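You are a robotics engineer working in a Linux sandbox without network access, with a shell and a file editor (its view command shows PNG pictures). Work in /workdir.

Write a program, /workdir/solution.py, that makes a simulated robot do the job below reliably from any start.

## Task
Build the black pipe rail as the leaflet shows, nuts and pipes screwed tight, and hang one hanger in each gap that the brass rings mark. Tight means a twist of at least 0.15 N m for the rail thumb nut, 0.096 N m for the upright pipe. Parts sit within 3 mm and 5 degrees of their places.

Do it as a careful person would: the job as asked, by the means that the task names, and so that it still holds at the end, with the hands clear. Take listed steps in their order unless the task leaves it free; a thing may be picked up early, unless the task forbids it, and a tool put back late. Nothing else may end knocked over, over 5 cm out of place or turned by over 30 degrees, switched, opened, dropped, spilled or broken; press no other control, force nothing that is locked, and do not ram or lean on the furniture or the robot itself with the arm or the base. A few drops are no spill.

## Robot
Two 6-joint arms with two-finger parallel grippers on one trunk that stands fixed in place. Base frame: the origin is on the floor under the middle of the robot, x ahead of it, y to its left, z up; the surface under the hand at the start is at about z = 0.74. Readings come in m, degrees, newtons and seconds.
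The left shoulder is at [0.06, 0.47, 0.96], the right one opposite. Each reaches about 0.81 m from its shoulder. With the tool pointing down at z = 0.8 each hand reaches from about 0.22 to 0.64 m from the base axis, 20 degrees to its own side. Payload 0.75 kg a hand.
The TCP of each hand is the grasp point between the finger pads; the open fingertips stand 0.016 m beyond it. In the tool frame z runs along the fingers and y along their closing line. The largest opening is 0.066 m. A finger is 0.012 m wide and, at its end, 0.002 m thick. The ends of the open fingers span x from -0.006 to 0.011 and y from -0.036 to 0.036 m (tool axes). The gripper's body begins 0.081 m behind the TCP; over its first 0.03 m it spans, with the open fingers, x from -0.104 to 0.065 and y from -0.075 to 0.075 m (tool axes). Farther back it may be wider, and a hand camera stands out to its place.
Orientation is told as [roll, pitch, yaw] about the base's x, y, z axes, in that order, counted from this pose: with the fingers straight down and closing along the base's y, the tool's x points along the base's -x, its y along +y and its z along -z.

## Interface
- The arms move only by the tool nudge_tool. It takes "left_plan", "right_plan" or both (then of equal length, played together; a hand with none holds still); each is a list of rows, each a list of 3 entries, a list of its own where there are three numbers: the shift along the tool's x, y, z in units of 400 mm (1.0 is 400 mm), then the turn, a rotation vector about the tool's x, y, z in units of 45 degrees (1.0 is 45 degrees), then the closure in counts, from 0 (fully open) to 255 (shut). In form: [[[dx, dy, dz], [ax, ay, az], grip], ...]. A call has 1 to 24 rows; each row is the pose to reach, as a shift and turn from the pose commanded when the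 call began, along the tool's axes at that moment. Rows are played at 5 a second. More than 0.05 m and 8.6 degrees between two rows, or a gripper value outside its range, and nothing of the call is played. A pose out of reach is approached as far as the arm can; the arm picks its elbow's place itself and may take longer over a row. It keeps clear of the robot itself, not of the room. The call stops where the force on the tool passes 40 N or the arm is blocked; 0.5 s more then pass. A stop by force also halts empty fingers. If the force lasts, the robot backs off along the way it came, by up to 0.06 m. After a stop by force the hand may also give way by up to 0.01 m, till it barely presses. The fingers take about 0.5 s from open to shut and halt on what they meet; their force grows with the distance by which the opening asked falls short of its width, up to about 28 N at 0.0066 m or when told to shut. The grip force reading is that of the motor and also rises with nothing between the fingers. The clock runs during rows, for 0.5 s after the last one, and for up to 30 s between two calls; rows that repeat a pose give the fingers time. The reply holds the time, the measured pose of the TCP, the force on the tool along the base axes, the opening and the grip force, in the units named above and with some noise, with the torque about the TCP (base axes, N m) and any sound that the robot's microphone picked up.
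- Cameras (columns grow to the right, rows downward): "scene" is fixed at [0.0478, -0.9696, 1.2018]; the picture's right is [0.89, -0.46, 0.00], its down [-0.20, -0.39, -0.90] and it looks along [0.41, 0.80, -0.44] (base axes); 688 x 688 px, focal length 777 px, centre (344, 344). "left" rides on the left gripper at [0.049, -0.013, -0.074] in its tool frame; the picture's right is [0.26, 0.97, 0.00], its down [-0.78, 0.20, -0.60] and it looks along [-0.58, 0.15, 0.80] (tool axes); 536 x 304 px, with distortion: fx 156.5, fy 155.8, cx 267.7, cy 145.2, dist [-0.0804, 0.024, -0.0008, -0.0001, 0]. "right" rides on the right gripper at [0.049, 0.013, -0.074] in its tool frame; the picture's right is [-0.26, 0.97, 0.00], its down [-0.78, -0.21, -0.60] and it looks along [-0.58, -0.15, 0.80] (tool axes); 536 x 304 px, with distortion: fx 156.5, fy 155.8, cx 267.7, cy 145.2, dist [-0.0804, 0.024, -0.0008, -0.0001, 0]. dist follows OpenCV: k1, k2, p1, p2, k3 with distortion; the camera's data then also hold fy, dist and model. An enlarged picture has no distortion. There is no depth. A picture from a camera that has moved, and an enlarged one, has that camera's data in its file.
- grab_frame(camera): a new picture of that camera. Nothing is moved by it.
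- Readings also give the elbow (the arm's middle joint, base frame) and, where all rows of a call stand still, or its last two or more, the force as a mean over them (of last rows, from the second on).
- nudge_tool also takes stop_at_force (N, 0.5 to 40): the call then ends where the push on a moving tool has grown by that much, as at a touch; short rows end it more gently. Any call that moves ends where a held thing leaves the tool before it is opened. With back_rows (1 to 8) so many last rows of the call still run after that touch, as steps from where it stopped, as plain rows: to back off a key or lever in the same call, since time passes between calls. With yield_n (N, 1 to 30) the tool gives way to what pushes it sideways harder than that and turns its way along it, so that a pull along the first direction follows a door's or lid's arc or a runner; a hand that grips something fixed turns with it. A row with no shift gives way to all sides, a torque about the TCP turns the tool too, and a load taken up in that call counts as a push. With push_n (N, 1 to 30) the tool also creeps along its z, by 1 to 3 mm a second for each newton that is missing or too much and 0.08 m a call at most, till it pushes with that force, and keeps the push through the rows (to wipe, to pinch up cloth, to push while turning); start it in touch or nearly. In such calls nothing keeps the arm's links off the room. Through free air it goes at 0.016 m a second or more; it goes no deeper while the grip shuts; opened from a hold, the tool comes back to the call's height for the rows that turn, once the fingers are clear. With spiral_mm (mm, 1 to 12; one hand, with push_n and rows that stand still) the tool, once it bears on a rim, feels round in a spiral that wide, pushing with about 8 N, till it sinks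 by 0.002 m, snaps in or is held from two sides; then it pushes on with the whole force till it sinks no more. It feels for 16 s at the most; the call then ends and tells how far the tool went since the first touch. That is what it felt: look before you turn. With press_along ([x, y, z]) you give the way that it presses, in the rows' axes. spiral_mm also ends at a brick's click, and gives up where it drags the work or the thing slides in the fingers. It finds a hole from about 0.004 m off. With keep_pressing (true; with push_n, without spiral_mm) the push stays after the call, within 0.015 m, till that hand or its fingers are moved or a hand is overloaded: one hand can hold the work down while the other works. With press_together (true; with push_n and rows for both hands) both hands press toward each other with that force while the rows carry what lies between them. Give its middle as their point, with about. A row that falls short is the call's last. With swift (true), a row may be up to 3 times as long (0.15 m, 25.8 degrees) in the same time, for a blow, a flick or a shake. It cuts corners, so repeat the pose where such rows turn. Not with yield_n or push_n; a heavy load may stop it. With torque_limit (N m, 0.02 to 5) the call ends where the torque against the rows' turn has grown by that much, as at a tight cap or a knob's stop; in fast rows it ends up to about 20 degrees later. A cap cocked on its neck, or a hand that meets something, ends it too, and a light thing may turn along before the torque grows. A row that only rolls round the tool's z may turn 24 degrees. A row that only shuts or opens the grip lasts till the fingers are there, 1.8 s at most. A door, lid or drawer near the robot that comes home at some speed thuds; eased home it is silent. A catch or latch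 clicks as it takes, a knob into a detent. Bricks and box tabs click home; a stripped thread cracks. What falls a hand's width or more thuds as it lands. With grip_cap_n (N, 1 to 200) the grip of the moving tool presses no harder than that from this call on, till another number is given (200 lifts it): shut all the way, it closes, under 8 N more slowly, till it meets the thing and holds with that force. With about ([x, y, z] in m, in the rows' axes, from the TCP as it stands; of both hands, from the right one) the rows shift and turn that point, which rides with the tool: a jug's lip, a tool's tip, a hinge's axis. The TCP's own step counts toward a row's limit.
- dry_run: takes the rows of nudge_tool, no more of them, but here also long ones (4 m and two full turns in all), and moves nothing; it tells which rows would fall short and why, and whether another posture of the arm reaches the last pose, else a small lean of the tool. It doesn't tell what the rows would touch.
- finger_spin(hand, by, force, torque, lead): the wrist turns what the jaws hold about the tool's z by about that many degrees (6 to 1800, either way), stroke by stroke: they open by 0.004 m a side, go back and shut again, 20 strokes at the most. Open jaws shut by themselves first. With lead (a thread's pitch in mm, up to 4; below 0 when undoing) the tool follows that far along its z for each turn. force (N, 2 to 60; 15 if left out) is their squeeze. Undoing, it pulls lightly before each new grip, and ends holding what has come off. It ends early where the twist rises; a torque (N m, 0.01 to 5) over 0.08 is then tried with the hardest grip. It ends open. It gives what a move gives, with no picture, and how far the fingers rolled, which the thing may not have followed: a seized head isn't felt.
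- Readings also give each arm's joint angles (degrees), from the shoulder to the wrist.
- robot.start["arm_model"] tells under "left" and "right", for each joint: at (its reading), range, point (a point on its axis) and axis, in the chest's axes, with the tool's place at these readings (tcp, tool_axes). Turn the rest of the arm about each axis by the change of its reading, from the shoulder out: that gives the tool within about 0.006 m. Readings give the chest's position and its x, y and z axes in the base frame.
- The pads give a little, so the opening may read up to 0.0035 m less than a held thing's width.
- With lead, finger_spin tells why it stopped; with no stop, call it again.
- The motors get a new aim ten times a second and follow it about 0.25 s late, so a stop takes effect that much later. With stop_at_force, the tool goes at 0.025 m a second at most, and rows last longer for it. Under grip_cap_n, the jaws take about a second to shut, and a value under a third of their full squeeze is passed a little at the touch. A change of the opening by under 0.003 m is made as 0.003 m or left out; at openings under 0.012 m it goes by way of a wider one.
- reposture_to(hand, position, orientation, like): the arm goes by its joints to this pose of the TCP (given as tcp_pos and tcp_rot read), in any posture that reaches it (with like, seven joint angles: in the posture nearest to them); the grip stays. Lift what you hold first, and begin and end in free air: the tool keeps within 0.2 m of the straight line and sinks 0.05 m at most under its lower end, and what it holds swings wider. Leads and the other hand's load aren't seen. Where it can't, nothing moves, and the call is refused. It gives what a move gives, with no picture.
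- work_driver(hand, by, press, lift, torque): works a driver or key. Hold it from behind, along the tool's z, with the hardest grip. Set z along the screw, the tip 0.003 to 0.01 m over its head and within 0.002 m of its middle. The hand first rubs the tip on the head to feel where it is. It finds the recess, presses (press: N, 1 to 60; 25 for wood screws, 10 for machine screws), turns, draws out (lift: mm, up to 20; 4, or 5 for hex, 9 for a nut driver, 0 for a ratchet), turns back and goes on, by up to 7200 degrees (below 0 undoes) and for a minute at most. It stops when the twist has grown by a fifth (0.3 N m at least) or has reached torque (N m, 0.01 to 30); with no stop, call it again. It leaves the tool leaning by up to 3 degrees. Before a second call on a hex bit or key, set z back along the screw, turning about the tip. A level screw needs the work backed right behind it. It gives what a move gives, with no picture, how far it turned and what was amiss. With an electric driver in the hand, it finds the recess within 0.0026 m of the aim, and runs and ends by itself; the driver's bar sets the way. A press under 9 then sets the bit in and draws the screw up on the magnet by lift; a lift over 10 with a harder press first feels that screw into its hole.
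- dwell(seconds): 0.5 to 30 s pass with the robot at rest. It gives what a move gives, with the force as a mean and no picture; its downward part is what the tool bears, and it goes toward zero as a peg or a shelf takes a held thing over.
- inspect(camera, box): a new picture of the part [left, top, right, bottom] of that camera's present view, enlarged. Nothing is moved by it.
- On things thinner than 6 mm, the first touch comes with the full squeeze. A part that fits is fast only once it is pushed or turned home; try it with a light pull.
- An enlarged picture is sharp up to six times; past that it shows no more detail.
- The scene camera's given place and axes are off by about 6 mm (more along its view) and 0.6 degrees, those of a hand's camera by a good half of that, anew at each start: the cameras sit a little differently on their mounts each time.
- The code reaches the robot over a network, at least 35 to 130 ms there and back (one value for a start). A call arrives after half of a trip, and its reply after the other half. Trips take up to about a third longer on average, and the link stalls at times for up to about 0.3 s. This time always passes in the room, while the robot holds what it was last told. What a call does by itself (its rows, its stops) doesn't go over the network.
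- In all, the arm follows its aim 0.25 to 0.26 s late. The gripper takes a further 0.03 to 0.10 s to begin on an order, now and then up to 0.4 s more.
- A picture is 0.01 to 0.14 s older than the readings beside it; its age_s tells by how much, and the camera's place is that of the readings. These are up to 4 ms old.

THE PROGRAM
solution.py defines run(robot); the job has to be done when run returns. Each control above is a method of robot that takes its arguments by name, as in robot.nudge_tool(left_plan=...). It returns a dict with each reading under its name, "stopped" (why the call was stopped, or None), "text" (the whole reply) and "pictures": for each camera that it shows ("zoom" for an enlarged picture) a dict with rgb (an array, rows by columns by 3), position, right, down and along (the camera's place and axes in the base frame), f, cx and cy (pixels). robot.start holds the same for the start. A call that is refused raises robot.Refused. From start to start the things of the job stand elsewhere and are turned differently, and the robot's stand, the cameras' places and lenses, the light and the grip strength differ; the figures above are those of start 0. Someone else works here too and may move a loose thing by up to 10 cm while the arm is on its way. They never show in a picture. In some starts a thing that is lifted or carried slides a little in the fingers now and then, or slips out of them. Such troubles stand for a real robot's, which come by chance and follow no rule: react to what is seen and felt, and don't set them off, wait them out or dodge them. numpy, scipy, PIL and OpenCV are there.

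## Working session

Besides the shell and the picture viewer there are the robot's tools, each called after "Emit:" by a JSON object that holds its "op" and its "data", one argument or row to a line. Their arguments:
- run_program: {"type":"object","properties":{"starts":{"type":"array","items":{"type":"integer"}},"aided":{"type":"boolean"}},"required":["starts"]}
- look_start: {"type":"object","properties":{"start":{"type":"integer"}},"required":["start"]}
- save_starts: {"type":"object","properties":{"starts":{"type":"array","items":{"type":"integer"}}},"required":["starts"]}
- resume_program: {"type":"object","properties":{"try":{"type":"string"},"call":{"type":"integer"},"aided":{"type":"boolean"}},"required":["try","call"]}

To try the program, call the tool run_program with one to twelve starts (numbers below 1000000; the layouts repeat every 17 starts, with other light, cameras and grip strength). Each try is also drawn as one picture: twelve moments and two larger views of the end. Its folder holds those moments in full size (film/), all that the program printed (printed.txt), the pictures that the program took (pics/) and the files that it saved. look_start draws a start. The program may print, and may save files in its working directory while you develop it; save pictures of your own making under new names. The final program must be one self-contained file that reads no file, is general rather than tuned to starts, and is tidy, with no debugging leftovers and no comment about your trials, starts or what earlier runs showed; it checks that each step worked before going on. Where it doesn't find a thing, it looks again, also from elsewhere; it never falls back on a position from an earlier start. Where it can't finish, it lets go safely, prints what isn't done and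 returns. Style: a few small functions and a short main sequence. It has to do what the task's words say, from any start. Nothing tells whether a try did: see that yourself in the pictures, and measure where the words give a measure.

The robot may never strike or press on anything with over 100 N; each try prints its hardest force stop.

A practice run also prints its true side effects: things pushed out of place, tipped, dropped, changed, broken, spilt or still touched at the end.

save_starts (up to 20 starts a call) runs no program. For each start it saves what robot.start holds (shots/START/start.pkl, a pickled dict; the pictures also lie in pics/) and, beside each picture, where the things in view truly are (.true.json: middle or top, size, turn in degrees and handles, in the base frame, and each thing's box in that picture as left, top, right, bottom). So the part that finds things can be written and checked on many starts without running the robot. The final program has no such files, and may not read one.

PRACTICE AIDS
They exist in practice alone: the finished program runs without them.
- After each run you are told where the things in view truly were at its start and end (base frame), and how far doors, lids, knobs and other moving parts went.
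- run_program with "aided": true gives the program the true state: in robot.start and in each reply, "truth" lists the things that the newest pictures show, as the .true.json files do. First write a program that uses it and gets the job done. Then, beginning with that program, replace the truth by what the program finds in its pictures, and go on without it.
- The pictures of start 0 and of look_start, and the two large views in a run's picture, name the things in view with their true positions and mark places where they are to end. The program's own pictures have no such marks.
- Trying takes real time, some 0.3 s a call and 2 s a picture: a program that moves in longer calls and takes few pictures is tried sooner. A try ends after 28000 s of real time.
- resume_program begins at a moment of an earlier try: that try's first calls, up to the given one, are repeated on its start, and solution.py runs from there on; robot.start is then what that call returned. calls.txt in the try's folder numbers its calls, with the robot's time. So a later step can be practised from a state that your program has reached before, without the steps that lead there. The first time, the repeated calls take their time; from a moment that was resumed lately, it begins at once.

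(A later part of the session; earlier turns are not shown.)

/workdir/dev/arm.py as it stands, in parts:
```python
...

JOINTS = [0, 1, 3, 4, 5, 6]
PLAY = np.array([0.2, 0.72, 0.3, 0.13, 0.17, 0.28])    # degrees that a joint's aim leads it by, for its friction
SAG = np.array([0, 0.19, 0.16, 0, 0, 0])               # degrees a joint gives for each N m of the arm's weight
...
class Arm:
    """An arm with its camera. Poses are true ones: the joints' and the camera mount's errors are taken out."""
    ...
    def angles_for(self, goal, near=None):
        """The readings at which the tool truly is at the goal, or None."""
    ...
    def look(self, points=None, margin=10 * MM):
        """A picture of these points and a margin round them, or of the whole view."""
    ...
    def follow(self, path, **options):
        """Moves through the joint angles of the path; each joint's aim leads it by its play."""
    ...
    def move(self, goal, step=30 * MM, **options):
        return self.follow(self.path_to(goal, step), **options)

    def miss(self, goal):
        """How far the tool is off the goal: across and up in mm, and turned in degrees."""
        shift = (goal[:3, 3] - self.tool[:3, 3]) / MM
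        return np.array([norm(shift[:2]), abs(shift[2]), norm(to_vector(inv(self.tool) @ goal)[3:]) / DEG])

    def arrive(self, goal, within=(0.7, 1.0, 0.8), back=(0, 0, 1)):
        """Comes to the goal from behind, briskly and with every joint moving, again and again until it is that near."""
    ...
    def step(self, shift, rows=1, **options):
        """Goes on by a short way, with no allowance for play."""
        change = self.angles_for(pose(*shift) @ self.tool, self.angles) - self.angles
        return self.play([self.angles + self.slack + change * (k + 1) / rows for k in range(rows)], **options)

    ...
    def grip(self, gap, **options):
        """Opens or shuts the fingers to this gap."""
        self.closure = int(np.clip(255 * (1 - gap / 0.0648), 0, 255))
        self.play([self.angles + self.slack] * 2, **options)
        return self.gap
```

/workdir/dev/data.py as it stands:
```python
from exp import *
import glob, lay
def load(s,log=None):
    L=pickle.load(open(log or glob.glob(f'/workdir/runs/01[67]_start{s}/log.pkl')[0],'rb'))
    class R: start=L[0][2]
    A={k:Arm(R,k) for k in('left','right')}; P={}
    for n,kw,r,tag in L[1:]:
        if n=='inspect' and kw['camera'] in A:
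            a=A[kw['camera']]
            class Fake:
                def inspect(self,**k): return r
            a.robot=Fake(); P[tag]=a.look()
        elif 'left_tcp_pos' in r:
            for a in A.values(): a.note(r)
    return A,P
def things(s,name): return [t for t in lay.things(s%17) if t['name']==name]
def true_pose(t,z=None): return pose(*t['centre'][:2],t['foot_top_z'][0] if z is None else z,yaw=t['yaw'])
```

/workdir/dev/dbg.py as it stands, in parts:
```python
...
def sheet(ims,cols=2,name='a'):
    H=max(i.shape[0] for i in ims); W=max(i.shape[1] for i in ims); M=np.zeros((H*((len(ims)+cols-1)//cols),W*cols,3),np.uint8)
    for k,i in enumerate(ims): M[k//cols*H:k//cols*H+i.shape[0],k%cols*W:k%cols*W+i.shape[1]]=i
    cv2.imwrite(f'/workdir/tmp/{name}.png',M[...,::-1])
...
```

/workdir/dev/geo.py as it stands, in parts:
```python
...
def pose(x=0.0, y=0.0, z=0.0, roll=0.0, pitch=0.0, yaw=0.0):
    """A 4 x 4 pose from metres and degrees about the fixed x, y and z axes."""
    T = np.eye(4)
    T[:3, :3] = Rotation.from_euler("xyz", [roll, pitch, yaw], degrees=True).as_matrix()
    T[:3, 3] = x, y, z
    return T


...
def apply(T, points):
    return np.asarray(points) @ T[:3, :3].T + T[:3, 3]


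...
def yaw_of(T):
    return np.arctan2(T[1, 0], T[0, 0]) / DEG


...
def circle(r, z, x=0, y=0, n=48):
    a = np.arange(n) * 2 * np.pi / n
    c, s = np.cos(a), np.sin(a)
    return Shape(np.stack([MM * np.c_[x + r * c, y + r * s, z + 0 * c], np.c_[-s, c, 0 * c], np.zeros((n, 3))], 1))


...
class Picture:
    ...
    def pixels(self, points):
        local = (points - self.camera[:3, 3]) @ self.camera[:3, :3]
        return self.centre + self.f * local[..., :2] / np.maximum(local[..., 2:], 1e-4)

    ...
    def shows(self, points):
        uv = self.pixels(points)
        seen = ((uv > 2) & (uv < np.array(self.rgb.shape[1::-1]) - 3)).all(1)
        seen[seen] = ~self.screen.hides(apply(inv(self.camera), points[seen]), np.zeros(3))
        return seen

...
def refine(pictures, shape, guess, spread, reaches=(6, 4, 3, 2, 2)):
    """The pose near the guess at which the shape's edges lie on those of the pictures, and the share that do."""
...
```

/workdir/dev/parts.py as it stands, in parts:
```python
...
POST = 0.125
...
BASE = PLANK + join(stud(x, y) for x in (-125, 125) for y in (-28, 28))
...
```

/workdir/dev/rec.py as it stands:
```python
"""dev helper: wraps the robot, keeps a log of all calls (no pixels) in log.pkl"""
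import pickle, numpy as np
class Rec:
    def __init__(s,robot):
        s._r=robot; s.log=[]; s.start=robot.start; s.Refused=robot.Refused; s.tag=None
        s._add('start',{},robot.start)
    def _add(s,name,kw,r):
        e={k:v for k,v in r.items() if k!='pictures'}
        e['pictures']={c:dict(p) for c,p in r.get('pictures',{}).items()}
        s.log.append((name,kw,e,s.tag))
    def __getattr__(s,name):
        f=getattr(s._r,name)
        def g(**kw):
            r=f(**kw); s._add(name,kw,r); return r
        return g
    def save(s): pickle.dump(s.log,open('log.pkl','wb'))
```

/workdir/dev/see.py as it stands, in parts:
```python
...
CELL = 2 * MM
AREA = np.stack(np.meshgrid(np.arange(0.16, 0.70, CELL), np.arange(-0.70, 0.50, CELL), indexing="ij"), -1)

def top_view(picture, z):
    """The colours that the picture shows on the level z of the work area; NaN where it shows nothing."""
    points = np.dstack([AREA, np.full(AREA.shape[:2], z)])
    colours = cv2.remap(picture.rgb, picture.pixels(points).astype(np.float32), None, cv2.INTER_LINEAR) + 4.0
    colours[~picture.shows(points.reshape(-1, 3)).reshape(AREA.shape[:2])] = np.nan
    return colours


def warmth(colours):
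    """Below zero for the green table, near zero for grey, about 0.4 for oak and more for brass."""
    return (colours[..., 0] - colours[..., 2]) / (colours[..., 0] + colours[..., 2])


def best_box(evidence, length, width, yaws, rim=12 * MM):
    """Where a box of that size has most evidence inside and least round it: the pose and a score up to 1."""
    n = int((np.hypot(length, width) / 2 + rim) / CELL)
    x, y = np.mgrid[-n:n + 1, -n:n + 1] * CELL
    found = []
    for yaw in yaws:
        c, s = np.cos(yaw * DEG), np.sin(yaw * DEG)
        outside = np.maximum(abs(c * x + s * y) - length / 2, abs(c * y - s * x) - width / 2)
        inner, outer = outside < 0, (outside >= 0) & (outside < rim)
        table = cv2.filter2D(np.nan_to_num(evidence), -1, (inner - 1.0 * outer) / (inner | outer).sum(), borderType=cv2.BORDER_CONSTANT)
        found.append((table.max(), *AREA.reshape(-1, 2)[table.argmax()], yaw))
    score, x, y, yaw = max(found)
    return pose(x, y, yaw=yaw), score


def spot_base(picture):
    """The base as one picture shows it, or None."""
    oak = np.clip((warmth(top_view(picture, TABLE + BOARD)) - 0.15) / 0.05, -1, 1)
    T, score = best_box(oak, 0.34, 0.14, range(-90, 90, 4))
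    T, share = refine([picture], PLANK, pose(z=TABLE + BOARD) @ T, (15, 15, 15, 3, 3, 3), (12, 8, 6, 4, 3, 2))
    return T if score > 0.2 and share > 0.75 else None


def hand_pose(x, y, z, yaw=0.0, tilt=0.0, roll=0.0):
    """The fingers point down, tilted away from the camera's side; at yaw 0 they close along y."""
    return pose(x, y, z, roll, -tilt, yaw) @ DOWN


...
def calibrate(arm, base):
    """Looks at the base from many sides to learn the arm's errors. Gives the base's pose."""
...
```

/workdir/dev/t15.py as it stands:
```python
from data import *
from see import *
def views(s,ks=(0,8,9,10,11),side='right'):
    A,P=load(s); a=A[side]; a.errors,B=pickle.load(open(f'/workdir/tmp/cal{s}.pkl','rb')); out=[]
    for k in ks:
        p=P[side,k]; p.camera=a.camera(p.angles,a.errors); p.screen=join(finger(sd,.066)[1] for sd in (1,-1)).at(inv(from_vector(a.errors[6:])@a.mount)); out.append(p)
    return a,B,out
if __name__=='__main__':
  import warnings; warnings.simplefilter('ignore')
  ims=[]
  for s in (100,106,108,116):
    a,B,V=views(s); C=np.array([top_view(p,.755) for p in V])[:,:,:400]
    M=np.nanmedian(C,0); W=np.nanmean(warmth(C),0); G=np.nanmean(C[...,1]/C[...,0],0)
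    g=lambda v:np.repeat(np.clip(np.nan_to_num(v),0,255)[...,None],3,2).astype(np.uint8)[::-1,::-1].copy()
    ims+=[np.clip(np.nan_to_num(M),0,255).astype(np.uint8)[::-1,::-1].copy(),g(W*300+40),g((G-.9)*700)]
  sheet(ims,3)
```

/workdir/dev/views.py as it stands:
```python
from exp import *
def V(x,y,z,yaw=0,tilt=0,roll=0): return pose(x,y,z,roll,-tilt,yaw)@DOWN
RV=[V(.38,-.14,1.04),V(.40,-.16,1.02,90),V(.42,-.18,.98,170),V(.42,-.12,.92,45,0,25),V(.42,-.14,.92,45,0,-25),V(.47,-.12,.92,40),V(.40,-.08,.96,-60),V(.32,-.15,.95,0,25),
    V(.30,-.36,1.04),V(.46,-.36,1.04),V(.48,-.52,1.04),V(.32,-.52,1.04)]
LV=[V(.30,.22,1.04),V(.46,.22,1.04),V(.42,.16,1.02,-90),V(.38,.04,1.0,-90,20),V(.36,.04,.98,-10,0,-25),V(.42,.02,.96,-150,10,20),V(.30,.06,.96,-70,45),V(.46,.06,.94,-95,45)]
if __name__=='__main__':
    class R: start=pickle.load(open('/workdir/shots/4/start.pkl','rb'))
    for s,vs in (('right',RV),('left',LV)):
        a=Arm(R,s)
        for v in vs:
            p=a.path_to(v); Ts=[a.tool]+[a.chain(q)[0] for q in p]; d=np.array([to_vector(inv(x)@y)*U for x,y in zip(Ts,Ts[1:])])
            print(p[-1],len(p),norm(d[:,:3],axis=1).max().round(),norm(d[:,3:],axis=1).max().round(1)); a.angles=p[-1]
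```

View /workdir/tmp/a.png

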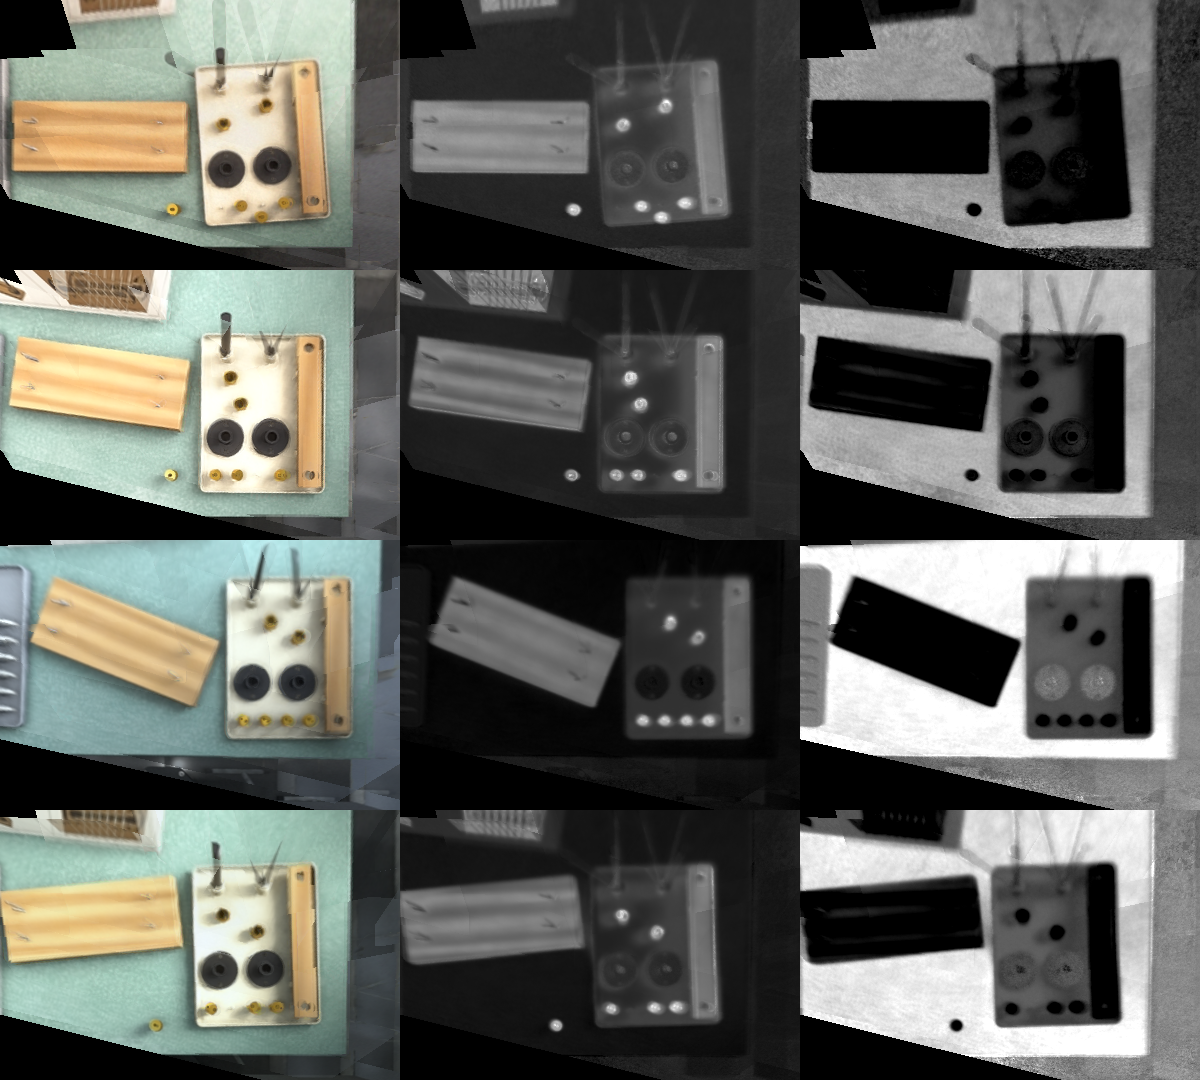

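```bash
cd /workdir/dev; python - <<'E'
s=open('see.py').read()
a=s.index("def top_view"); b=s.index("def hand_pose")
s=s[:a]+'''def top_view(picture, z):
    """What the picture shows on the level z of the work area, as multiples of the table's colour; NaN where unseen."""
    points = np.dstack([AREA, np.full(AREA.shape[:2], z)])
    colours = cv2.remap(picture.rgb, picture.pixels(points).astype(np.float32), None, cv2.INTER_LINEAR) + 4.0
    seen = picture.shows(points.reshape(-1, 3)).reshape(AREA.shape[:2])
    green = (colours[..., 1] - colours[..., 0])[seen]
    table = np.median(colours[seen][green >= np.percentile(green, 85)], axis=0)
    return np.where(seen[..., None], colours / table, np.nan)


def warmth(colours):
    return (colours[..., 0] - colours[..., 2]) / (colours[..., 0] + colours[..., 2])


def oak(colours):
    return (warmth(colours) - 0.21) / 0.05


def brass(colours):
    return (warmth(colours) - 0.48) / 0.1


def black(colours):
    return (0.6 - colours.max(-1)) / 0.15


def evidence(pictures, cue, levels):
    """For each cell of the work area, from -1 to 1: whether the cue holds there on all the levels."""
    votes = np.array([[np.clip(cue(top_view(picture, z)), -1, 1) for picture in pictures] for z in levels])
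    return (np.nan_to_num(votes).sum(1) / np.maximum(np.isfinite(votes).sum(1), 1)).min(0)


def beyond_box(points, length, width):
    return np.maximum(abs(points[..., 0]) - length / 2, abs(points[..., 1]) - width / 2)


def cells_in(T):
    """The cells of the work area in the frame T."""
    return (AREA - T[:2, 3]) @ T[:2, :2]


def box_sums(values, length, width, yaw, cell=CELL):
    """For each cell, the sum of the values under a box round it, in square metres."""
    n = int(np.hypot(length, width) / 2 / cell)
    near = np.dstack(np.mgrid[-n:n + 1, -n:n + 1]) * cell @ pose(yaw=yaw)[:2, :2]
    return cv2.filter2D(values, -1, (beyond_box(near, length, width) < 0) * cell ** 2, borderType=cv2.BORDER_REPLICATE)


def best_box(values, length, width, yaws=(0,), rim=0.024):
    """Where a box of that size has most evidence inside and least round it: the pose, and a score up to 1."""
    found = []
    for yaw in yaws:
        outer = box_sums(values, length + rim, width + rim, yaw)
        inner = box_sums(values, length, width, yaw)
        table = (inner / (length * width) - (outer - inner) / (rim * (length + width + rim))) / 2
        found.append((table.max(), *AREA.reshape(-1, 2)[table.argmax()], yaw))
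    score, x, y, yaw = max(found)
    return pose(x, y, yaw=yaw), score


def spot_base(picture):
    """The base as one picture shows it, or None."""
    T, score = best_box(evidence([picture], oak, [TABLE + BOARD]), 0.34, 0.14, range(-90, 90, 5))
    T, share = refine([picture], PLANK, pose(z=TABLE + BOARD) @ T, (15, 15, 15, 3, 3, 3), (12, 8, 6, 4, 3, 2))
    return T if score > 0.3 and share > 0.75 else None


def clutter(pictures, base):
    """1 for each cell where no picture shows the bare table or the base."""
    bare = cells = beyond_box(cells_in(base), 0.352, 0.152) < 0
    for picture in pictures:
        colours = cv2.blur(top_view(picture, TABLE + 3 * MM).astype(np.float32), (1, 1))
        bare = bare | (colours[..., 0] < 1.07 * colours[..., 1]) & (colours[..., 1] > 0.45)
    return cv2.morphologyEx(1.0 - bare, cv2.MORPH_OPEN, np.ones((3, 3)))


'''+s[b:]
open('see.py','w').write(s)
E
cat > drag.py <<'E'
from see import *
from scipy.ndimage import minimum_filter

# ---------------------------------------------------------------- sliding the base to where both arms reach it

def awkwardness(x, y, yaw, right, left):
    """By how many metres the arms would have to overreach with the base there."""
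    yaw = (yaw + 90) % 180 - 90
    c, s = np.cos(yaw * DEG), np.sin(yaw * DEG)

    def distance(arm, u, v):
        return np.hypot(x + u * c - v * s - arm.pivots[1, 0], y + u * s + v * c - arm.pivots[1, 1])
    overreach = [distance(right, u, 0) - 0.535 for u in (POST, -POST)] + [distance(left, u, 0.213) - 0.55 for u in (0.081, -0.081)]
    return sum(np.maximum(over, 0) for over in overreach + [0.26 - (x - POST * c), (abs(yaw - 8) - 12) * 0.003])


def plan_slide(obstacles, base, right, left):
    """Poses of the base, its held end at -x, on the way that brushes fewest things to a place that suits both arms."""
    stride, yaws = 3, np.arange(-120, 240, 4)
    x, y = np.moveaxis(AREA[::stride, ::stride], -1, 0)
    coarse = cv2.blur(obstacles, (stride, stride))[::stride, ::stride]
    brushed = np.array([box_sums(coarse, 0.34, 0.14, yaw, stride * CELL) + 0.1 * box_sums(coarse, 0.37, 0.17, yaw, stride * CELL) for yaw in yaws])
    yaw = yaws[:, None, None]
    dx, dy = x - POST * np.cos(yaw * DEG) - right.pivots[1, 0], y - POST * np.sin(yaw * DEG) - right.pivots[1, 1]
    cost = 1 + 3e4 * brushed + 1e3 * np.maximum(np.hypot(dx, dy) - 0.575, 0) + 1e3 * (abs(yaw - np.arctan2(dy, dx) / DEG) > 165)
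    goal = 3e3 * awkwardness(x, y, yaw, right, left) + 10 * cost
    value = goal
    for _ in range(70):
        value = np.minimum(goal, cost + minimum_filter(value, 3, mode="nearest"))
    column = np.unravel_index(np.hypot(x - base[0, 3], y - base[1, 3]).argmin(), x.shape)
    starts = [(abs((yaws - yaw_of(base) - turn + 180) % 360 - 180).argmin(), *column) for turn in (0, 180)]
    path = [min(starts, key=lambda cell: value[cell])]
    steps = sorted(np.ndindex(3, 3, 3), key=lambda step: step.count(1), reverse=True)
    while value[path[-1]] < goal[path[-1]]:
        path.append(min((tuple(np.array(path[-1]) + step - 1) for step in steps), key=lambda cell: value[cell]))
    return [pose(x[i, j], y[i, j], base[2, 3], yaw=yaws[k]) for k, i, j in path]
E
cat > t16.py <<'E'
from t15 import *
from drag import *
import time
ims=[]
for s in range(100,117):
    a,B,V=views(s,(0,1,2,7,8,9,10,11)); l=load(s)[0]['left']; t=time.time()
    O=clutter(V,B); path=plan_slide(O,B,a,l); E=path[-1]
    im=np.repeat(255-120*O[...,None],3,2).astype(np.uint8).copy()
    for k,T in enumerate(path):
        c=(apply(T,[(.17,.07,0),(-.17,.07,0),(-.17,-.07,0),(.17,-.07,0)])[:,:2]-AREA[0,0])/CELL
        if k%3==0 or k==len(path)-1: cv2.polylines(im,[c[:,::-1].astype(np.int32)],True,(255,0,0) if k==len(path)-1 else (0,0,255) if k==0 else (0,180,0),1)
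        g=(apply(T,[-.125,0,0])[:2]-AREA[0,0])/CELL; cv2.circle(im,tuple(g[::-1].astype(int)),2,(0,0,0),-1)
    im=im[::-1,::-1][:,130:530].copy(); cv2.putText(im,str(s),(3,14),0,.5,(255,0,255)); ims.append(im)
    print(s,len(path),E[:2,3],round(yaw_of(E)),'awk %.3f'%awkwardness(E[0,3],E[1,3],yaw_of(E),a,l),'%.1fs'%(time.time()-t))
sheet(ims,4)
E
rm -f ../tmp/a.png; python t16.py
```

```text
100 10 [ 0.39 -0.11] 52 awk 0.176 2.4s
101 4 [ 0.39 -0.2 ] 20 awk 0.020 2.3s
102 13 [ 0.42 -0.17] 40 awk 0.120 2.3s
103 7 [ 0.45 -0.15] 16 awk 0.101 2.3s
104 18 [ 0.41 -0.15] 56 awk 0.197 2.4s
105 11 [ 0.41 -0.12] 52 awk 0.183 2.4s
106 14 [ 0.42 -0.12] 48 awk 0.176 2.3s
107 2 [ 0.4  -0.06] -12 awk 0.114 2.3s
108 12 [ 0.43 -0.17] 40 awk 0.131 2.3s
109 19 [ 0.44 -0.16] 168 awk 0.177 2.2s
110 3 [ 0.4  -0.09] 8 awk 0.073 2.3s
111 15 [ 0.42 -0.15] 16 awk 0.058 2.3s
112 2 [ 0.42 -0.21] 4 awk 0.103 2.3s
113 15 [ 0.41 -0.11] 40 awk 0.152 2.3s
114 2 [ 0.42 -0.17] 8 awk 0.077 2.3s
115 12 [ 0.43 -0.12] 52 awk 0.191 2.2s
116 18 [ 0.38 -0.12] 48 awk 0.151 2.3s
```

View /workdir/tmp/a.png

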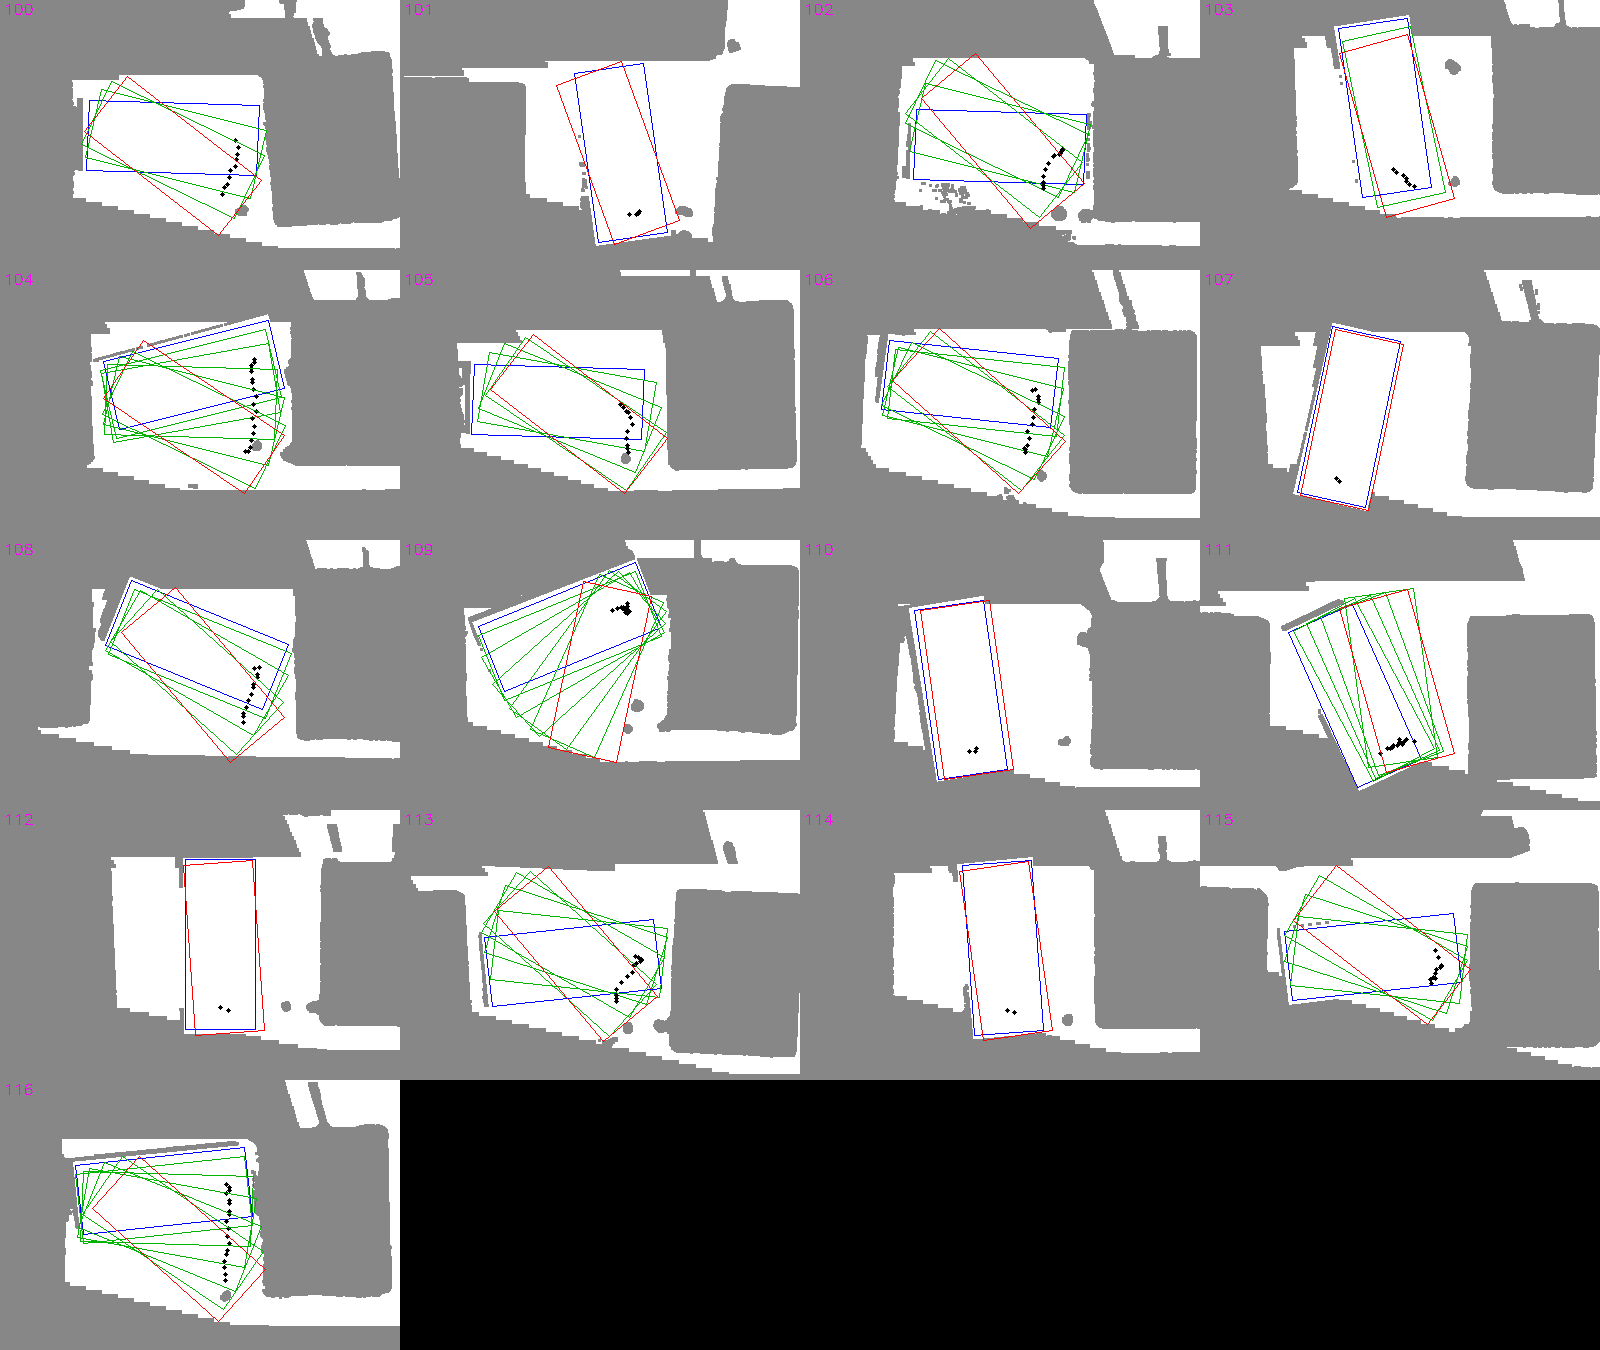

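```bash
cd /workdir/dev; python - <<'E'
s=open('see.py').read()
s=s.replace("cv2.blur(top_view(picture, TABLE + 3 * MM).astype(np.float32), (1, 1))","top_view(picture, TABLE + 3 * MM)").replace("bare = cells = beyond","bare = beyond")
s+='''

SURVEY = {"right": [(0.30, -0.50, 15, -15), (0.52, -0.45, 15, -15), (0.42, -0.50, 105, -15), (0.42, -0.30, 105, -15),
                    (0.46, -0.14, 105, -5), (0.28, -0.10, 105, -5), (0.30, -0.06, 105, 15)],
          "left": [(0.30, 0.30, -105, -15), (0.48, 0.30, -105, -15), (0.46, 0.16, -105, -15), (0.30, 0.12, -105, -15)]}


def survey(arm):
    """Pictures from high up of all that the arm can reach."""
    pictures = []
    for x, y, yaw, tilt in SURVEY[arm.side]:
        arm.move(hand_pose(x, y, 1.02, yaw, tilt))
        pictures.append(arm.look())
    return pictures
'''
open('see.py','w').write(s)
E
cat > t17.py <<'E'
from data import *
from see import *
class R: start=pickle.load(open('/workdir/shots/4/start.pkl','rb'))
for s in SURVEY:
    a=Arm(R,s)
    for x,y,yaw,t in SURVEY[s]: print(s,a.angles_for(hand_pose(x,y,1.02,yaw,t)))
E
python t17.py
```

```text
right [ -3.28 -12.15 112.32  -4.69  94.15 -18.09]
right [  3.75  32.87  50.79  -3.12 111.09 -12.05]
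right [  3.29  -1.65 101.   -15.07  77.95 -98.95]
right [ 32.41  10.25  85.83 -14.35  88.57 -71.7 ]
right [ 41.26  38.03  40.58  -4.66 103.59 -64.8 ]
right [ 60.9   16.62  75.59  -3.51  91.43 -44.13]
right [ 54.89  16.15  77.43  11.72  76.98 -51.87]
left [ 44.17  -7.4  107.45 -13.12  87.48 -59.43]
left [ 28.43  20.83  70.4  -14.64  92.27 -76.76]
left [ 42.97  38.49  40.93 -13.9  107.27 -65.44]
left [ 60.48  20.28  71.24 -10.63  99.18 -45.28]
```

```bash
cd /workdir/dev; python - <<'E'
s=open('drag.py').read()
s=s.replace("goal = 3e3 * awkwardness","goal = 3e4 * awkwardness")
s+='''

def pinch(x=0.0, y=0.0, z=0.0, yaw=0.0):
    """The tool's pose with the fingers straight down and the middle between their ends at this point."""
    return hand_pose(x, y, z, yaw) @ pose(-3 * MM, 0, -16 * MM)


def slide_base(arm, base, path):
    """Takes the base by the two studs at one end and slides it along the path."""
    base = base @ pose(yaw=180 * (base[:2, 0] @ path[0][:2, 0] < 0))
    hold = pinch(-POST, 0, 6 * MM)
    arm.grip(OPEN)
    arm.move(pose(z=0.18) @ base @ hold)
    arm.move(pose(z=0.06) @ base @ hold)
    picture = arm.look(apply(base, [(x, y, 0) for x in (-0.15, -0.07) for y in (-0.07, 0.07)]))
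    base, share = refine([picture], BASE, base, (4, 4, 1, 0.2, 0.2, 1), (12, 8, 6, 4, 3, 2))
    print('share',share)
    arm.arrive(pose(z=0.02) @ base @ hold)
    arm.step((0, 0, -0.02), rows=2)
    print('down',arm.miss(base@hold))
    print('gap',arm.grip(0))
    angles = [arm.angles]
    for T in path[1:]:
        angles.append(arm.angles_for(T @ hold, angles[-1]))
    print('stop',arm.follow(angles[1:]),arm.miss(path[-1]@hold),arm.reply['right_force'],arm.reply['right_moment'],arm.gap)
    arm.grip(OPEN)
    arm.move(pose(z=0.15) @ arm.tool)
'''
open('drag.py','w').write(s)
s=open('arm.py').read()
s=s.replace("JOINTS = [0, 1, 3, 4, 5, 6]\n","OPEN = 0.066\nJOINTS = [0, 1, 3, 4, 5, 6]\n")
open('arm.py','w').write(s)
E
cat >> exp.py <<'E'
def show_plan(O,path,name='plan'):
    from see import AREA,CELL
    im=np.repeat(255-120*O[...,None],3,2).astype(np.uint8).copy()
    for k,T in enumerate(path):
        c=(apply(T,[(.17,.07,0),(-.17,.07,0),(-.17,-.07,0),(.17,-.07,0)])[:,:2]-AREA[0,0])/CELL
        if k%3==0 or k==len(path)-1: cv2.polylines(im,[c[:,::-1].astype(np.int32)],True,(255,0,0) if k==len(path)-1 else (0,0,255) if k==0 else (0,180,0),1)
        g=(apply(T,[-.125,0,0])[:2]-AREA[0,0])/CELL; cv2.circle(im,tuple(g[::-1].astype(int)),2,(0,0,0),-1)
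    im=im[::-1,::-1][:,160:480].copy()
    if name: cv2.imwrite(f'dbg_{name}.png',im[...,::-1])
    return im
E
cat > ../solution.py <<'E'
import sys; sys.path.insert(0,'/workdir/dev')
from views import *
from drag import *
@wrap
def run(robot):
    l,a=Arm(robot,'left'),Arm(robot,'right')
    l.move(V(.3,.3,1.05))
    a.move(RV[0]); B=spot_base(a.look())
    B=calibrate(a,B)
    pickle.dump((a.errors,B),open('cal.pkl','wb'))
    robot.tag='survey'; S=survey(a); robot.tag=None
    O=clutter(S,B); path=plan_slide(O,B,a,l); show_plan(O,path); E=path[-1]
    print(len(path),E[:2,3],round(yaw_of(E)),'awk %.3f'%awkwardness(E[0,3],E[1,3],yaw_of(E),a,l))
    slide_base(a,B,path)
    a.move(hand_pose(*E[:2,3],1.0,105,-10)); B=spot_base(a.look()); print(B[:3,3],yaw_of(B))
E
```

```text
(no output)
```

Emit:
{"op": "run_program", "data": {
  "starts": [119,123,126]
}}

```text
start 119: the program ran to its end; ended at 114 s after 87 calls; force stops 0; side effects: none; picture: runs/019_start119/film.png
truly, at the start (base frame, m): oak base middle [0.408, -0.157, 0.761], turned -91.0 degrees; pipe flange middle [0.372, -0.4, 0.752], turned -90.0 degrees; brass collar middle [0.436, -0.395, 0.754], turned 93.0 degrees; pipe flange middle [0.372, -0.492, 0.752], turned -90.0 degrees; brass collar middle [0.47, -0.459, 0.754], turned -47.0 degrees; oak brace middle [0.42, -0.564, 0.763], turned 0.0 degrees; top rail middle [0.38, 0.282, 0.763], turned 164.0 degrees; small hanger middle [0.298, 0.15, 0.796], turned -4.0 degrees; small hanger middle [0.332, 0.148, 0.796], turned -4.0 degrees; small hanger middle [0.366, 0.146, 0.796], turned -4.0 degrees; small hanger middle [0.4, 0.143, 0.796], turned -4.0 degrees; small hanger middle [0.434, 0.141, 0.796], turned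 -4.0 degrees; small hanger middle [0.468, 0.138, 0.796], turned -4.0 degrees; rail thumb nut middle [0.295, -0.381, 0.754], turned -90.0 degrees; rail thumb nut middle [0.275, -0.273, 0.75], turned 144.0 degrees; upright pipe middle [0.535, -0.4, 0.819], turned -90.0 degrees
truly, at the end (base frame, m): oak base middle [0.358, -0.162, 0.761], turned -74.0 degrees; pipe flange middle [0.372, -0.401, 0.752], turned -90.0 degrees; brass collar middle [0.436, -0.396, 0.754], turned 93.0 degrees; pipe flange middle [0.372, -0.493, 0.752], turned -90.0 degrees; brass collar middle [0.47, -0.46, 0.754], turned -47.0 degrees; oak brace middle [0.42, -0.565, 0.763], turned 0.0 degrees; top rail middle [0.38, 0.282, 0.763], turned 164.0 degrees; small hanger middle [0.298, 0.15, 0.796], turned -4.0 degrees; small hanger middle [0.332, 0.148, 0.796], turned -4.0 degrees; small hanger middle [0.366, 0.146, 0.796], turned -4.0 degrees; small hanger middle [0.4, 0.143, 0.796], turned -4.0 degrees; small hanger middle [0.434, 0.141, 0.796], turned -4.0 degrees; small hanger middle [0.468, 0.138, 0.796], turned -4.0 degrees; rail thumb nut middle [0.295, -0.382, 0.754], turned -90.0 degrees; rail thumb nut middle [0.275, -0.273, 0.75], turned 144.0 degrees; upright pipe middle [0.535, -0.401, 0.819], turned -90.0 degrees
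cal 12 [0.17 0.33 0.56] [-0.41  0.02  0.1   0.05  0.51 -1.41  0.16 -2.94  2.47 -0.17  0.05  0.1 ]
27 [ 0.38 -0.17] 12 awk 0.015
share 0.8395898246427359
down [1.06 0.01 0.13]
gap 0.0611
stop stopped in row 8 (right hand): the held thing left the tool; the commanded pose is now the measured one [148.12   5.12  73.13] [1.7, 2.3, -0.7] [-0.06, 0.08, 0.05] 0.0
[ 0.36 -0.16  0.76] -74.2537577190031

start 123: the program ran to its end; ended at 96 s after 82 calls; force stops 0; side effects: none; picture: runs/019_start123/film.png
truly, at the start (base frame, m): oak base middle [0.476, -0.099, 0.761], turned -98.0 degrees; pipe flange middle [0.372, -0.35, 0.752], turned -90.0 degrees; brass collar middle [0.489, -0.36, 0.754], turned 63.0 degrees; pipe flange middle [0.372, -0.442, 0.752], turned -90.0 degrees; brass collar middle [0.437, -0.38, 0.754], turned -10.0 degrees; oak brace middle [0.42, -0.514, 0.763], turned 0.0 degrees; top rail middle [0.43, 0.327, 0.765], turned -2.0 degrees; small hanger middle [0.301, 0.214, 0.796], turned -2.0 degrees; small hanger middle [0.335, 0.213, 0.796], turned -2.0 degrees; small hanger middle [0.369, 0.212, 0.796], turned -2.0 degrees; small hanger middle [0.403, 0.21, 0.796], turned -2.0 degrees; small hanger middle [0.437, 0.209, 0.796], turned -2.0 degrees; small hanger middle [0.471, 0.208, 0.796], turned -2.0 degrees; rail thumb nut middle [0.295, -0.331, 0.754], turned -90.0 degrees; rail thumb nut middle [0.295, -0.374, 0.754], turned -90.0 degrees; upright pipe middle [0.535, -0.35, 0.819], turned -90.0 degrees
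truly, at the end (base frame, m): oak base middle [0.467, -0.1, 0.761], turned -101.0 degrees; pipe flange middle [0.372, -0.35, 0.752], turned -90.0 degrees; brass collar middle [0.489, -0.36, 0.754], turned 63.0 degrees; pipe flange middle [0.372, -0.442, 0.752], turned -90.0 degrees; brass collar middle [0.437, -0.38, 0.754], turned -10.0 degrees; oak brace middle [0.42, -0.514, 0.763], turned 0.0 degrees; top rail middle [0.43, 0.327, 0.765], turned -2.0 degrees; small hanger middle [0.301, 0.214, 0.796], turned -2.0 degrees; small hanger middle [0.335, 0.213, 0.796], turned -2.0 degrees; small hanger middle [0.369, 0.212, 0.796], turned -2.0 degrees; small hanger middle [0.403, 0.21, 0.796], turned -2.0 degrees; small hanger middle [0.437, 0.209, 0.796], turned -2.0 degrees; small hanger middle [0.471, 0.208, 0.796], turned -2.0 degrees; rail thumb nut middle [0.295, -0.331, 0.754], turned -90.0 degrees; rail thumb nut middle [0.295, -0.374, 0.754], turned -90.0 degrees; upright pipe middle [0.535, -0.35, 0.819], turned -90.0 degrees
cal 12 [0.19 0.43 0.94] [-0.26  0.09  0.32 -0.24  1.12 -0.53  0.22 -0.39 -1.86 -0.2   0.06  0.12]
30 [ 0.38 -0.19] -164 awk 0.007
share 0.8916969646677796
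down [0.25 0.5  0.17]
gap 0.0613
stop stopped in row 6 (right hand): the held thing left the tool; the commanded pose is now the measured one [78.85  0.21 95.29] [0.4, 0.5, 0.9] [0.09, 0.07, 0.01] 0.0052
[ 0.46 -0.1   0.76] 78.6905180876385

start 126: the program ran to its end; ended at 86 s after 68 calls; force stops 0; side effects: none; picture: runs/019_start126/film.png
truly, at the start (base frame, m): oak base middle [0.53, -0.1, 0.761], turned -69.0 degrees; pipe flange middle [0.436, -0.353, 0.752], turned -91.0 degrees; brass collar middle [0.37, -0.238, 0.75], turned -109.0 degrees; pipe flange middle [0.433, -0.445, 0.752], turned -91.0 degrees; brass collar middle [0.549, -0.412, 0.754], turned -149.0 degrees; oak brace middle [0.479, -0.518, 0.763], turned -1.0 degrees; top rail middle [0.474, 0.315, 0.765], turned 1.0 degrees; small hanger middle [0.351, 0.195, 0.796], turned 1.0 degrees; small hanger middle [0.385, 0.196, 0.796], turned 1.0 degrees; small hanger middle [0.419, 0.196, 0.796], turned 1.0 degrees; small hanger middle [0.453, 0.197, 0.796], turned 1.0 degrees; small hanger middle [0.487, 0.198, 0.796], turned 1.0 degrees; small hanger middle [0.521, 0.198, 0.796], turned 1.0 degrees; rail thumb nut middle [0.325, -0.219, 0.75], turned 61.0 degrees; rail thumb nut middle [0.358, -0.375, 0.754], turned -91.0 degrees; upright pipe middle [0.598, -0.357, 0.819], turned -91.0 degrees
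truly, at the end (base frame, m): oak base middle [0.53, -0.1, 0.761], turned -69.0 degrees; pipe flange middle [0.436, -0.353, 0.752], turned -91.0 degrees; brass collar middle [0.37, -0.238, 0.75], turned -109.0 degrees; pipe flange middle [0.433, -0.445, 0.752], turned -91.0 degrees; brass collar middle [0.549, -0.412, 0.754], turned -149.0 degrees; oak brace middle [0.479, -0.518, 0.763], turned -1.0 degrees; top rail middle [0.474, 0.315, 0.765], turned 1.0 degrees; small hanger middle [0.351, 0.195, 0.796], turned 1.0 degrees; small hanger middle [0.385, 0.196, 0.796], turned 1.0 degrees; small hanger middle [0.419, 0.196, 0.796], turned 1.0 degrees; small hanger middle [0.453, 0.197, 0.796], turned 1.0 degrees; small hanger middle [0.487, 0.198, 0.796], turned 1.0 degrees; small hanger middle [0.521, 0.198, 0.796], turned 1.0 degrees; rail thumb nut middle [0.325, -0.219, 0.75], turned 61.0 degrees; rail thumb nut middle [0.358, -0.375, 0.754], turned -91.0 degrees; upright pipe middle [0.598, -0.357, 0.819], turned -91.0 degrees
cal 14 [0.17 0.33 0.61] [ 1.35  0.3  -0.54 -1.13  1.19  1.99  0.16  2.29  1.99  0.12 -0.24  0.26]
26 [ 0.41 -0.18] -160 awk 0.042
Traceback (most recent call last):
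  File "/workdir/dev/exp.py", line 15, in run
    try: f(robot)
         ~^^^^^^^
  File "solution.py", line 14, in run
    slide_base(a,B,path)
    ~~~~~~~~~~^^^^^^^^^^
  File "/workdir/dev/drag.py", line 49, in slide_base
    arm.move(pose(z=0.18) @ base @ hold)
    ~~~~~~~~^^^^^^^^^^^^^^^^^^^^^^^^^^^^
  File "/workdir/dev/arm.py", line 169, in move
    return self.follow(self.path_to(goal, step), **options)
                       ~~~~~~~~~~~~^^^^^^^^^^^^
  File "/workdir/dev/arm.py", line 156, in path_to
    raise Trouble(f"the {self.side} hand does not reach {goal[:3, 3].round(3)}")
arm.Trouble: the right hand does not reach [ 0.57 -0.2   0.96]
```

```bash
cd /workdir; tail -22 runs/019_start123/calls.txt | tr '\n' ';'; ls runs/019_start123/film; python - <<'E'
import pickle
L=pickle.load(open('runs/019_start123/log.pkl','rb'))
for n,kw,r,t in L[-14:]:
    if n=='nudge_tool': print(len(kw['right_plan']),r['right_tcp_pos'],r['right_tcp_rot'],r['right_force'],r['right_moment'],r['right_finger_gap'],r['right_finger_force'],r['stopped'])
    if n=='nudge_tool' and r['stopped']:
        import numpy as np
        for row in kw['right_plan'][:8]: print((np.array(row[0])*400).round(1),(np.array(row[1])*45).round(1))
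E
grep -n "" runs/009_start4/printed.txt | head -30 | cut -c1-200
```

```text
61 68.7 s nudge_tool;62 69.8 s dwell;63 69.8 s inspect;64 72.5 s nudge_tool;65 74.6 s nudge_tool;66 76.0 s nudge_tool;67 77.1 s dwell;68 77.1 s inspect;69 77.9 s nudge_tool;70 79.5 s nudge_tool;71 81.0 s nudge_tool;72 82.8 s nudge_tool;73 84.5 s nudge_tool;74 86.1 s nudge_tool;75 87.1 s nudge_tool;76 88.2 s nudge_tool;77 90.3 s nudge_tool;78 91.7 s nudge_tool;79 93.5 s nudge_tool;80 94.8 s nudge_tool;81 95.9 s dwell;82 96.0 s inspect;00_0s.png
01_15s.png
02_21s.png
03_31s.png
04_36s.png
05_48s.png
06_53s.png
07_66s.png
08_72s.png
09_84s.png
10_90s.png
11_96s.png
1 [0.4595, -0.2108, 0.832] [-2.3, -1.2, 82.2] [2.0, 0.2, 3.0] [-0.03, 0.07, 0.07] 0.0659 0.1 None
5 [0.4576, -0.2166, 0.8026] [-1.1, -0.9, 81.7] [2.2, 1.7, 2.6] [-0.12, 0.05, -0.06] 0.0659 0.0 None
5 [0.4598, -0.2171, 0.8046] [-0.7, -1.2, 81.4] [1.2, 2.1, 3.4] [-0.02, 0.08, -0.05] 0.0659 0.0 None
5 [0.458, -0.2164, 0.8035] [-1.0, -1.0, 81.8] [-0.9, -0.1, 1.9] [-0.04, -0.04, -0.08] 0.0659 0.1 None
5 [0.4597, -0.2175, 0.8037] [-0.8, -1.2, 81.9] [0.4, 1.0, 2.4] [-0.07, 0.09, 0.01] 0.0659 0.1 None
5 [0.459, -0.2168, 0.8036] [-1.1, -1.0, 81.5] [-0.1, 0.6, 3.1] [-0.09, 0.0, -0.06] 0.0659 0.0 None
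2 [0.4589, -0.2168, 0.7837] [-0.9, -1.0, 81.7] [1.2, 2.2, 3.2] [-0.11, 0.09, -0.05] 0.0659 0.0 None
2 [0.4586, -0.2172, 0.7831] [-0.8, -1.0, 81.7] [1.6, 2.9, 5.8] [0.0, 0.36, 0.17] 0.0613 21.9 None
24 [0.4699, -0.2247, 0.7845] [-1.4, -0.4, 100.3] [0.4, 0.5, 0.9] [0.09, 0.07, 0.01] 0.0052 22.6 stopped in row 6 (right hand): the held thing left the tool; the commanded pose is now the measured one
[ 3.9 -2.4 -9.8] [ 1.1 -0.8 -2.2]
[10.2 -5.9 -9.8] [ 1.2 -0.7 -6.2]
[ 2.4 -4.  -0.6] [  0.2  -0.  -10.6]
[10.2 -9.3 -5.7] [  0.7  -0.3 -14.2]
[-0.1 -8.6 -0.6] [  0.2  -0.  -18.6]
[ -2.2 -10.7  -0.7] [  0.2  -0.  -22.6]
[ -4.9 -12.4  -0.7] [  0.2  -0.  -26.6]
[-14.2 -12.9  -0.7] [  0.3  -0.1 -30.6]
2 [0.4702, -0.2238, 0.7845] [-1.6, -0.6, 100.2] [0.5, 1.1, -0.5] [-0.03, 0.07, -0.03] 0.0659 0.0 None
6 [0.468, -0.2264, 0.935] [-1.6, -0.5, 100.1] [0.4, 0.3, -4.9] [-0.01, -0.05, 0.03] 0.0659 0.0 None
4 [0.3777, -0.1848, 1.0063] [-1.7, 8.8, 104.3] [0.8, 0.9, -5.0] [0.09, 0.01, 0.08] 0.0659 0.1 None
1:find b0 [ 3.19 -1.49  0.31 -0.03  0.01  0.09] 0.88
2:[2.24 1.61 0.39]
3:grip [ 431.28 -221.95  779.2 ] F [2.0, 0.9, 1.8] M [0.09, 0.14, 0.06] gap 0.005 33.3 None []
4:drag [ 401.66 -217.73  776.63] F [8.8, 4.1, -6.0] M [-0.05, 0.2, 0.07] gap 0.0053 32.8 None []
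5:[4.6  2.57 0.81]
6:[0.46, -0.1, 0.761] -103.0 0
7:drag [ 363.16 -203.85  777.24] F [8.0, 6.3, -9.4] M [-0.01, 0.1, 0.01] gap 0.005 32.8 None []
8:[4.14 1.97 0.45]
9:[0.437, -0.095, 0.762] -111.0 0
10:drag [ 332.12 -195.19  779.71] F [7.4, 6.4, -9.3] M [-0.01, 0.17, 0.08] gap 0.005 32.9 None []
11:[3.65 0.51 0.6 ]
12:[0.417, -0.095, 0.763] -117.0 1
13:drag [ 300.54 -187.08  780.8 ] F [7.6, 6.8, -8.4] M [-0.08, 0.05, 0.15] gap 0.005 32.7 None []
14:[3.36 1.59 0.46]
15:[0.395, -0.096, 0.763] -123.0 1
16:find b30 [ 3.69 -0.37 -0.24 -0.29  0.01 -0.45] 0.82
17:[2.51 1.48 0.53]
18:grip [482.85 -13.29 778.91] F [1.3, 0.6, 6.1] M [-0.21, 0.19, 0.01] gap 0.005 33.0 None []
19:drag [481.01 -29.21 778.93] F [8.6, 13.1, -3.6] M [-0.09, 0.08, -0.09] gap 0.0053 33.0 None []
20:[10.66  0.02  0.73]
21:[0.391, -0.109, 0.761] -125.0 0
22:drag [489.13 -59.26 778.82] F [7.9, 12.0, -5.4] M [0.16, 0.03, -0.11] gap 0.0053 33.0 None []
23:[4.2  0.09 0.74]
24:[0.392, -0.129, 0.762] -131.0 0
25:drag [496.69 -91.6  778.46] F [7.3, 10.3, -3.9] M [0.22, 0.16, 0.05] gap 0.0053 32.8 None []
26:[4.19 0.44 0.47]
27:[0.39, -0.146, 0.761] -139.0 0
28:drag [ 501.09 -117.52  778.52] F [7.9, 8.8, -5.6] M [0.15, 0.09, -0.05] gap 0.0053 32.8 None []
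29:[5.31 0.39 0.67]
30:[0.389, -0.159, 0.761] -145.0 0
```

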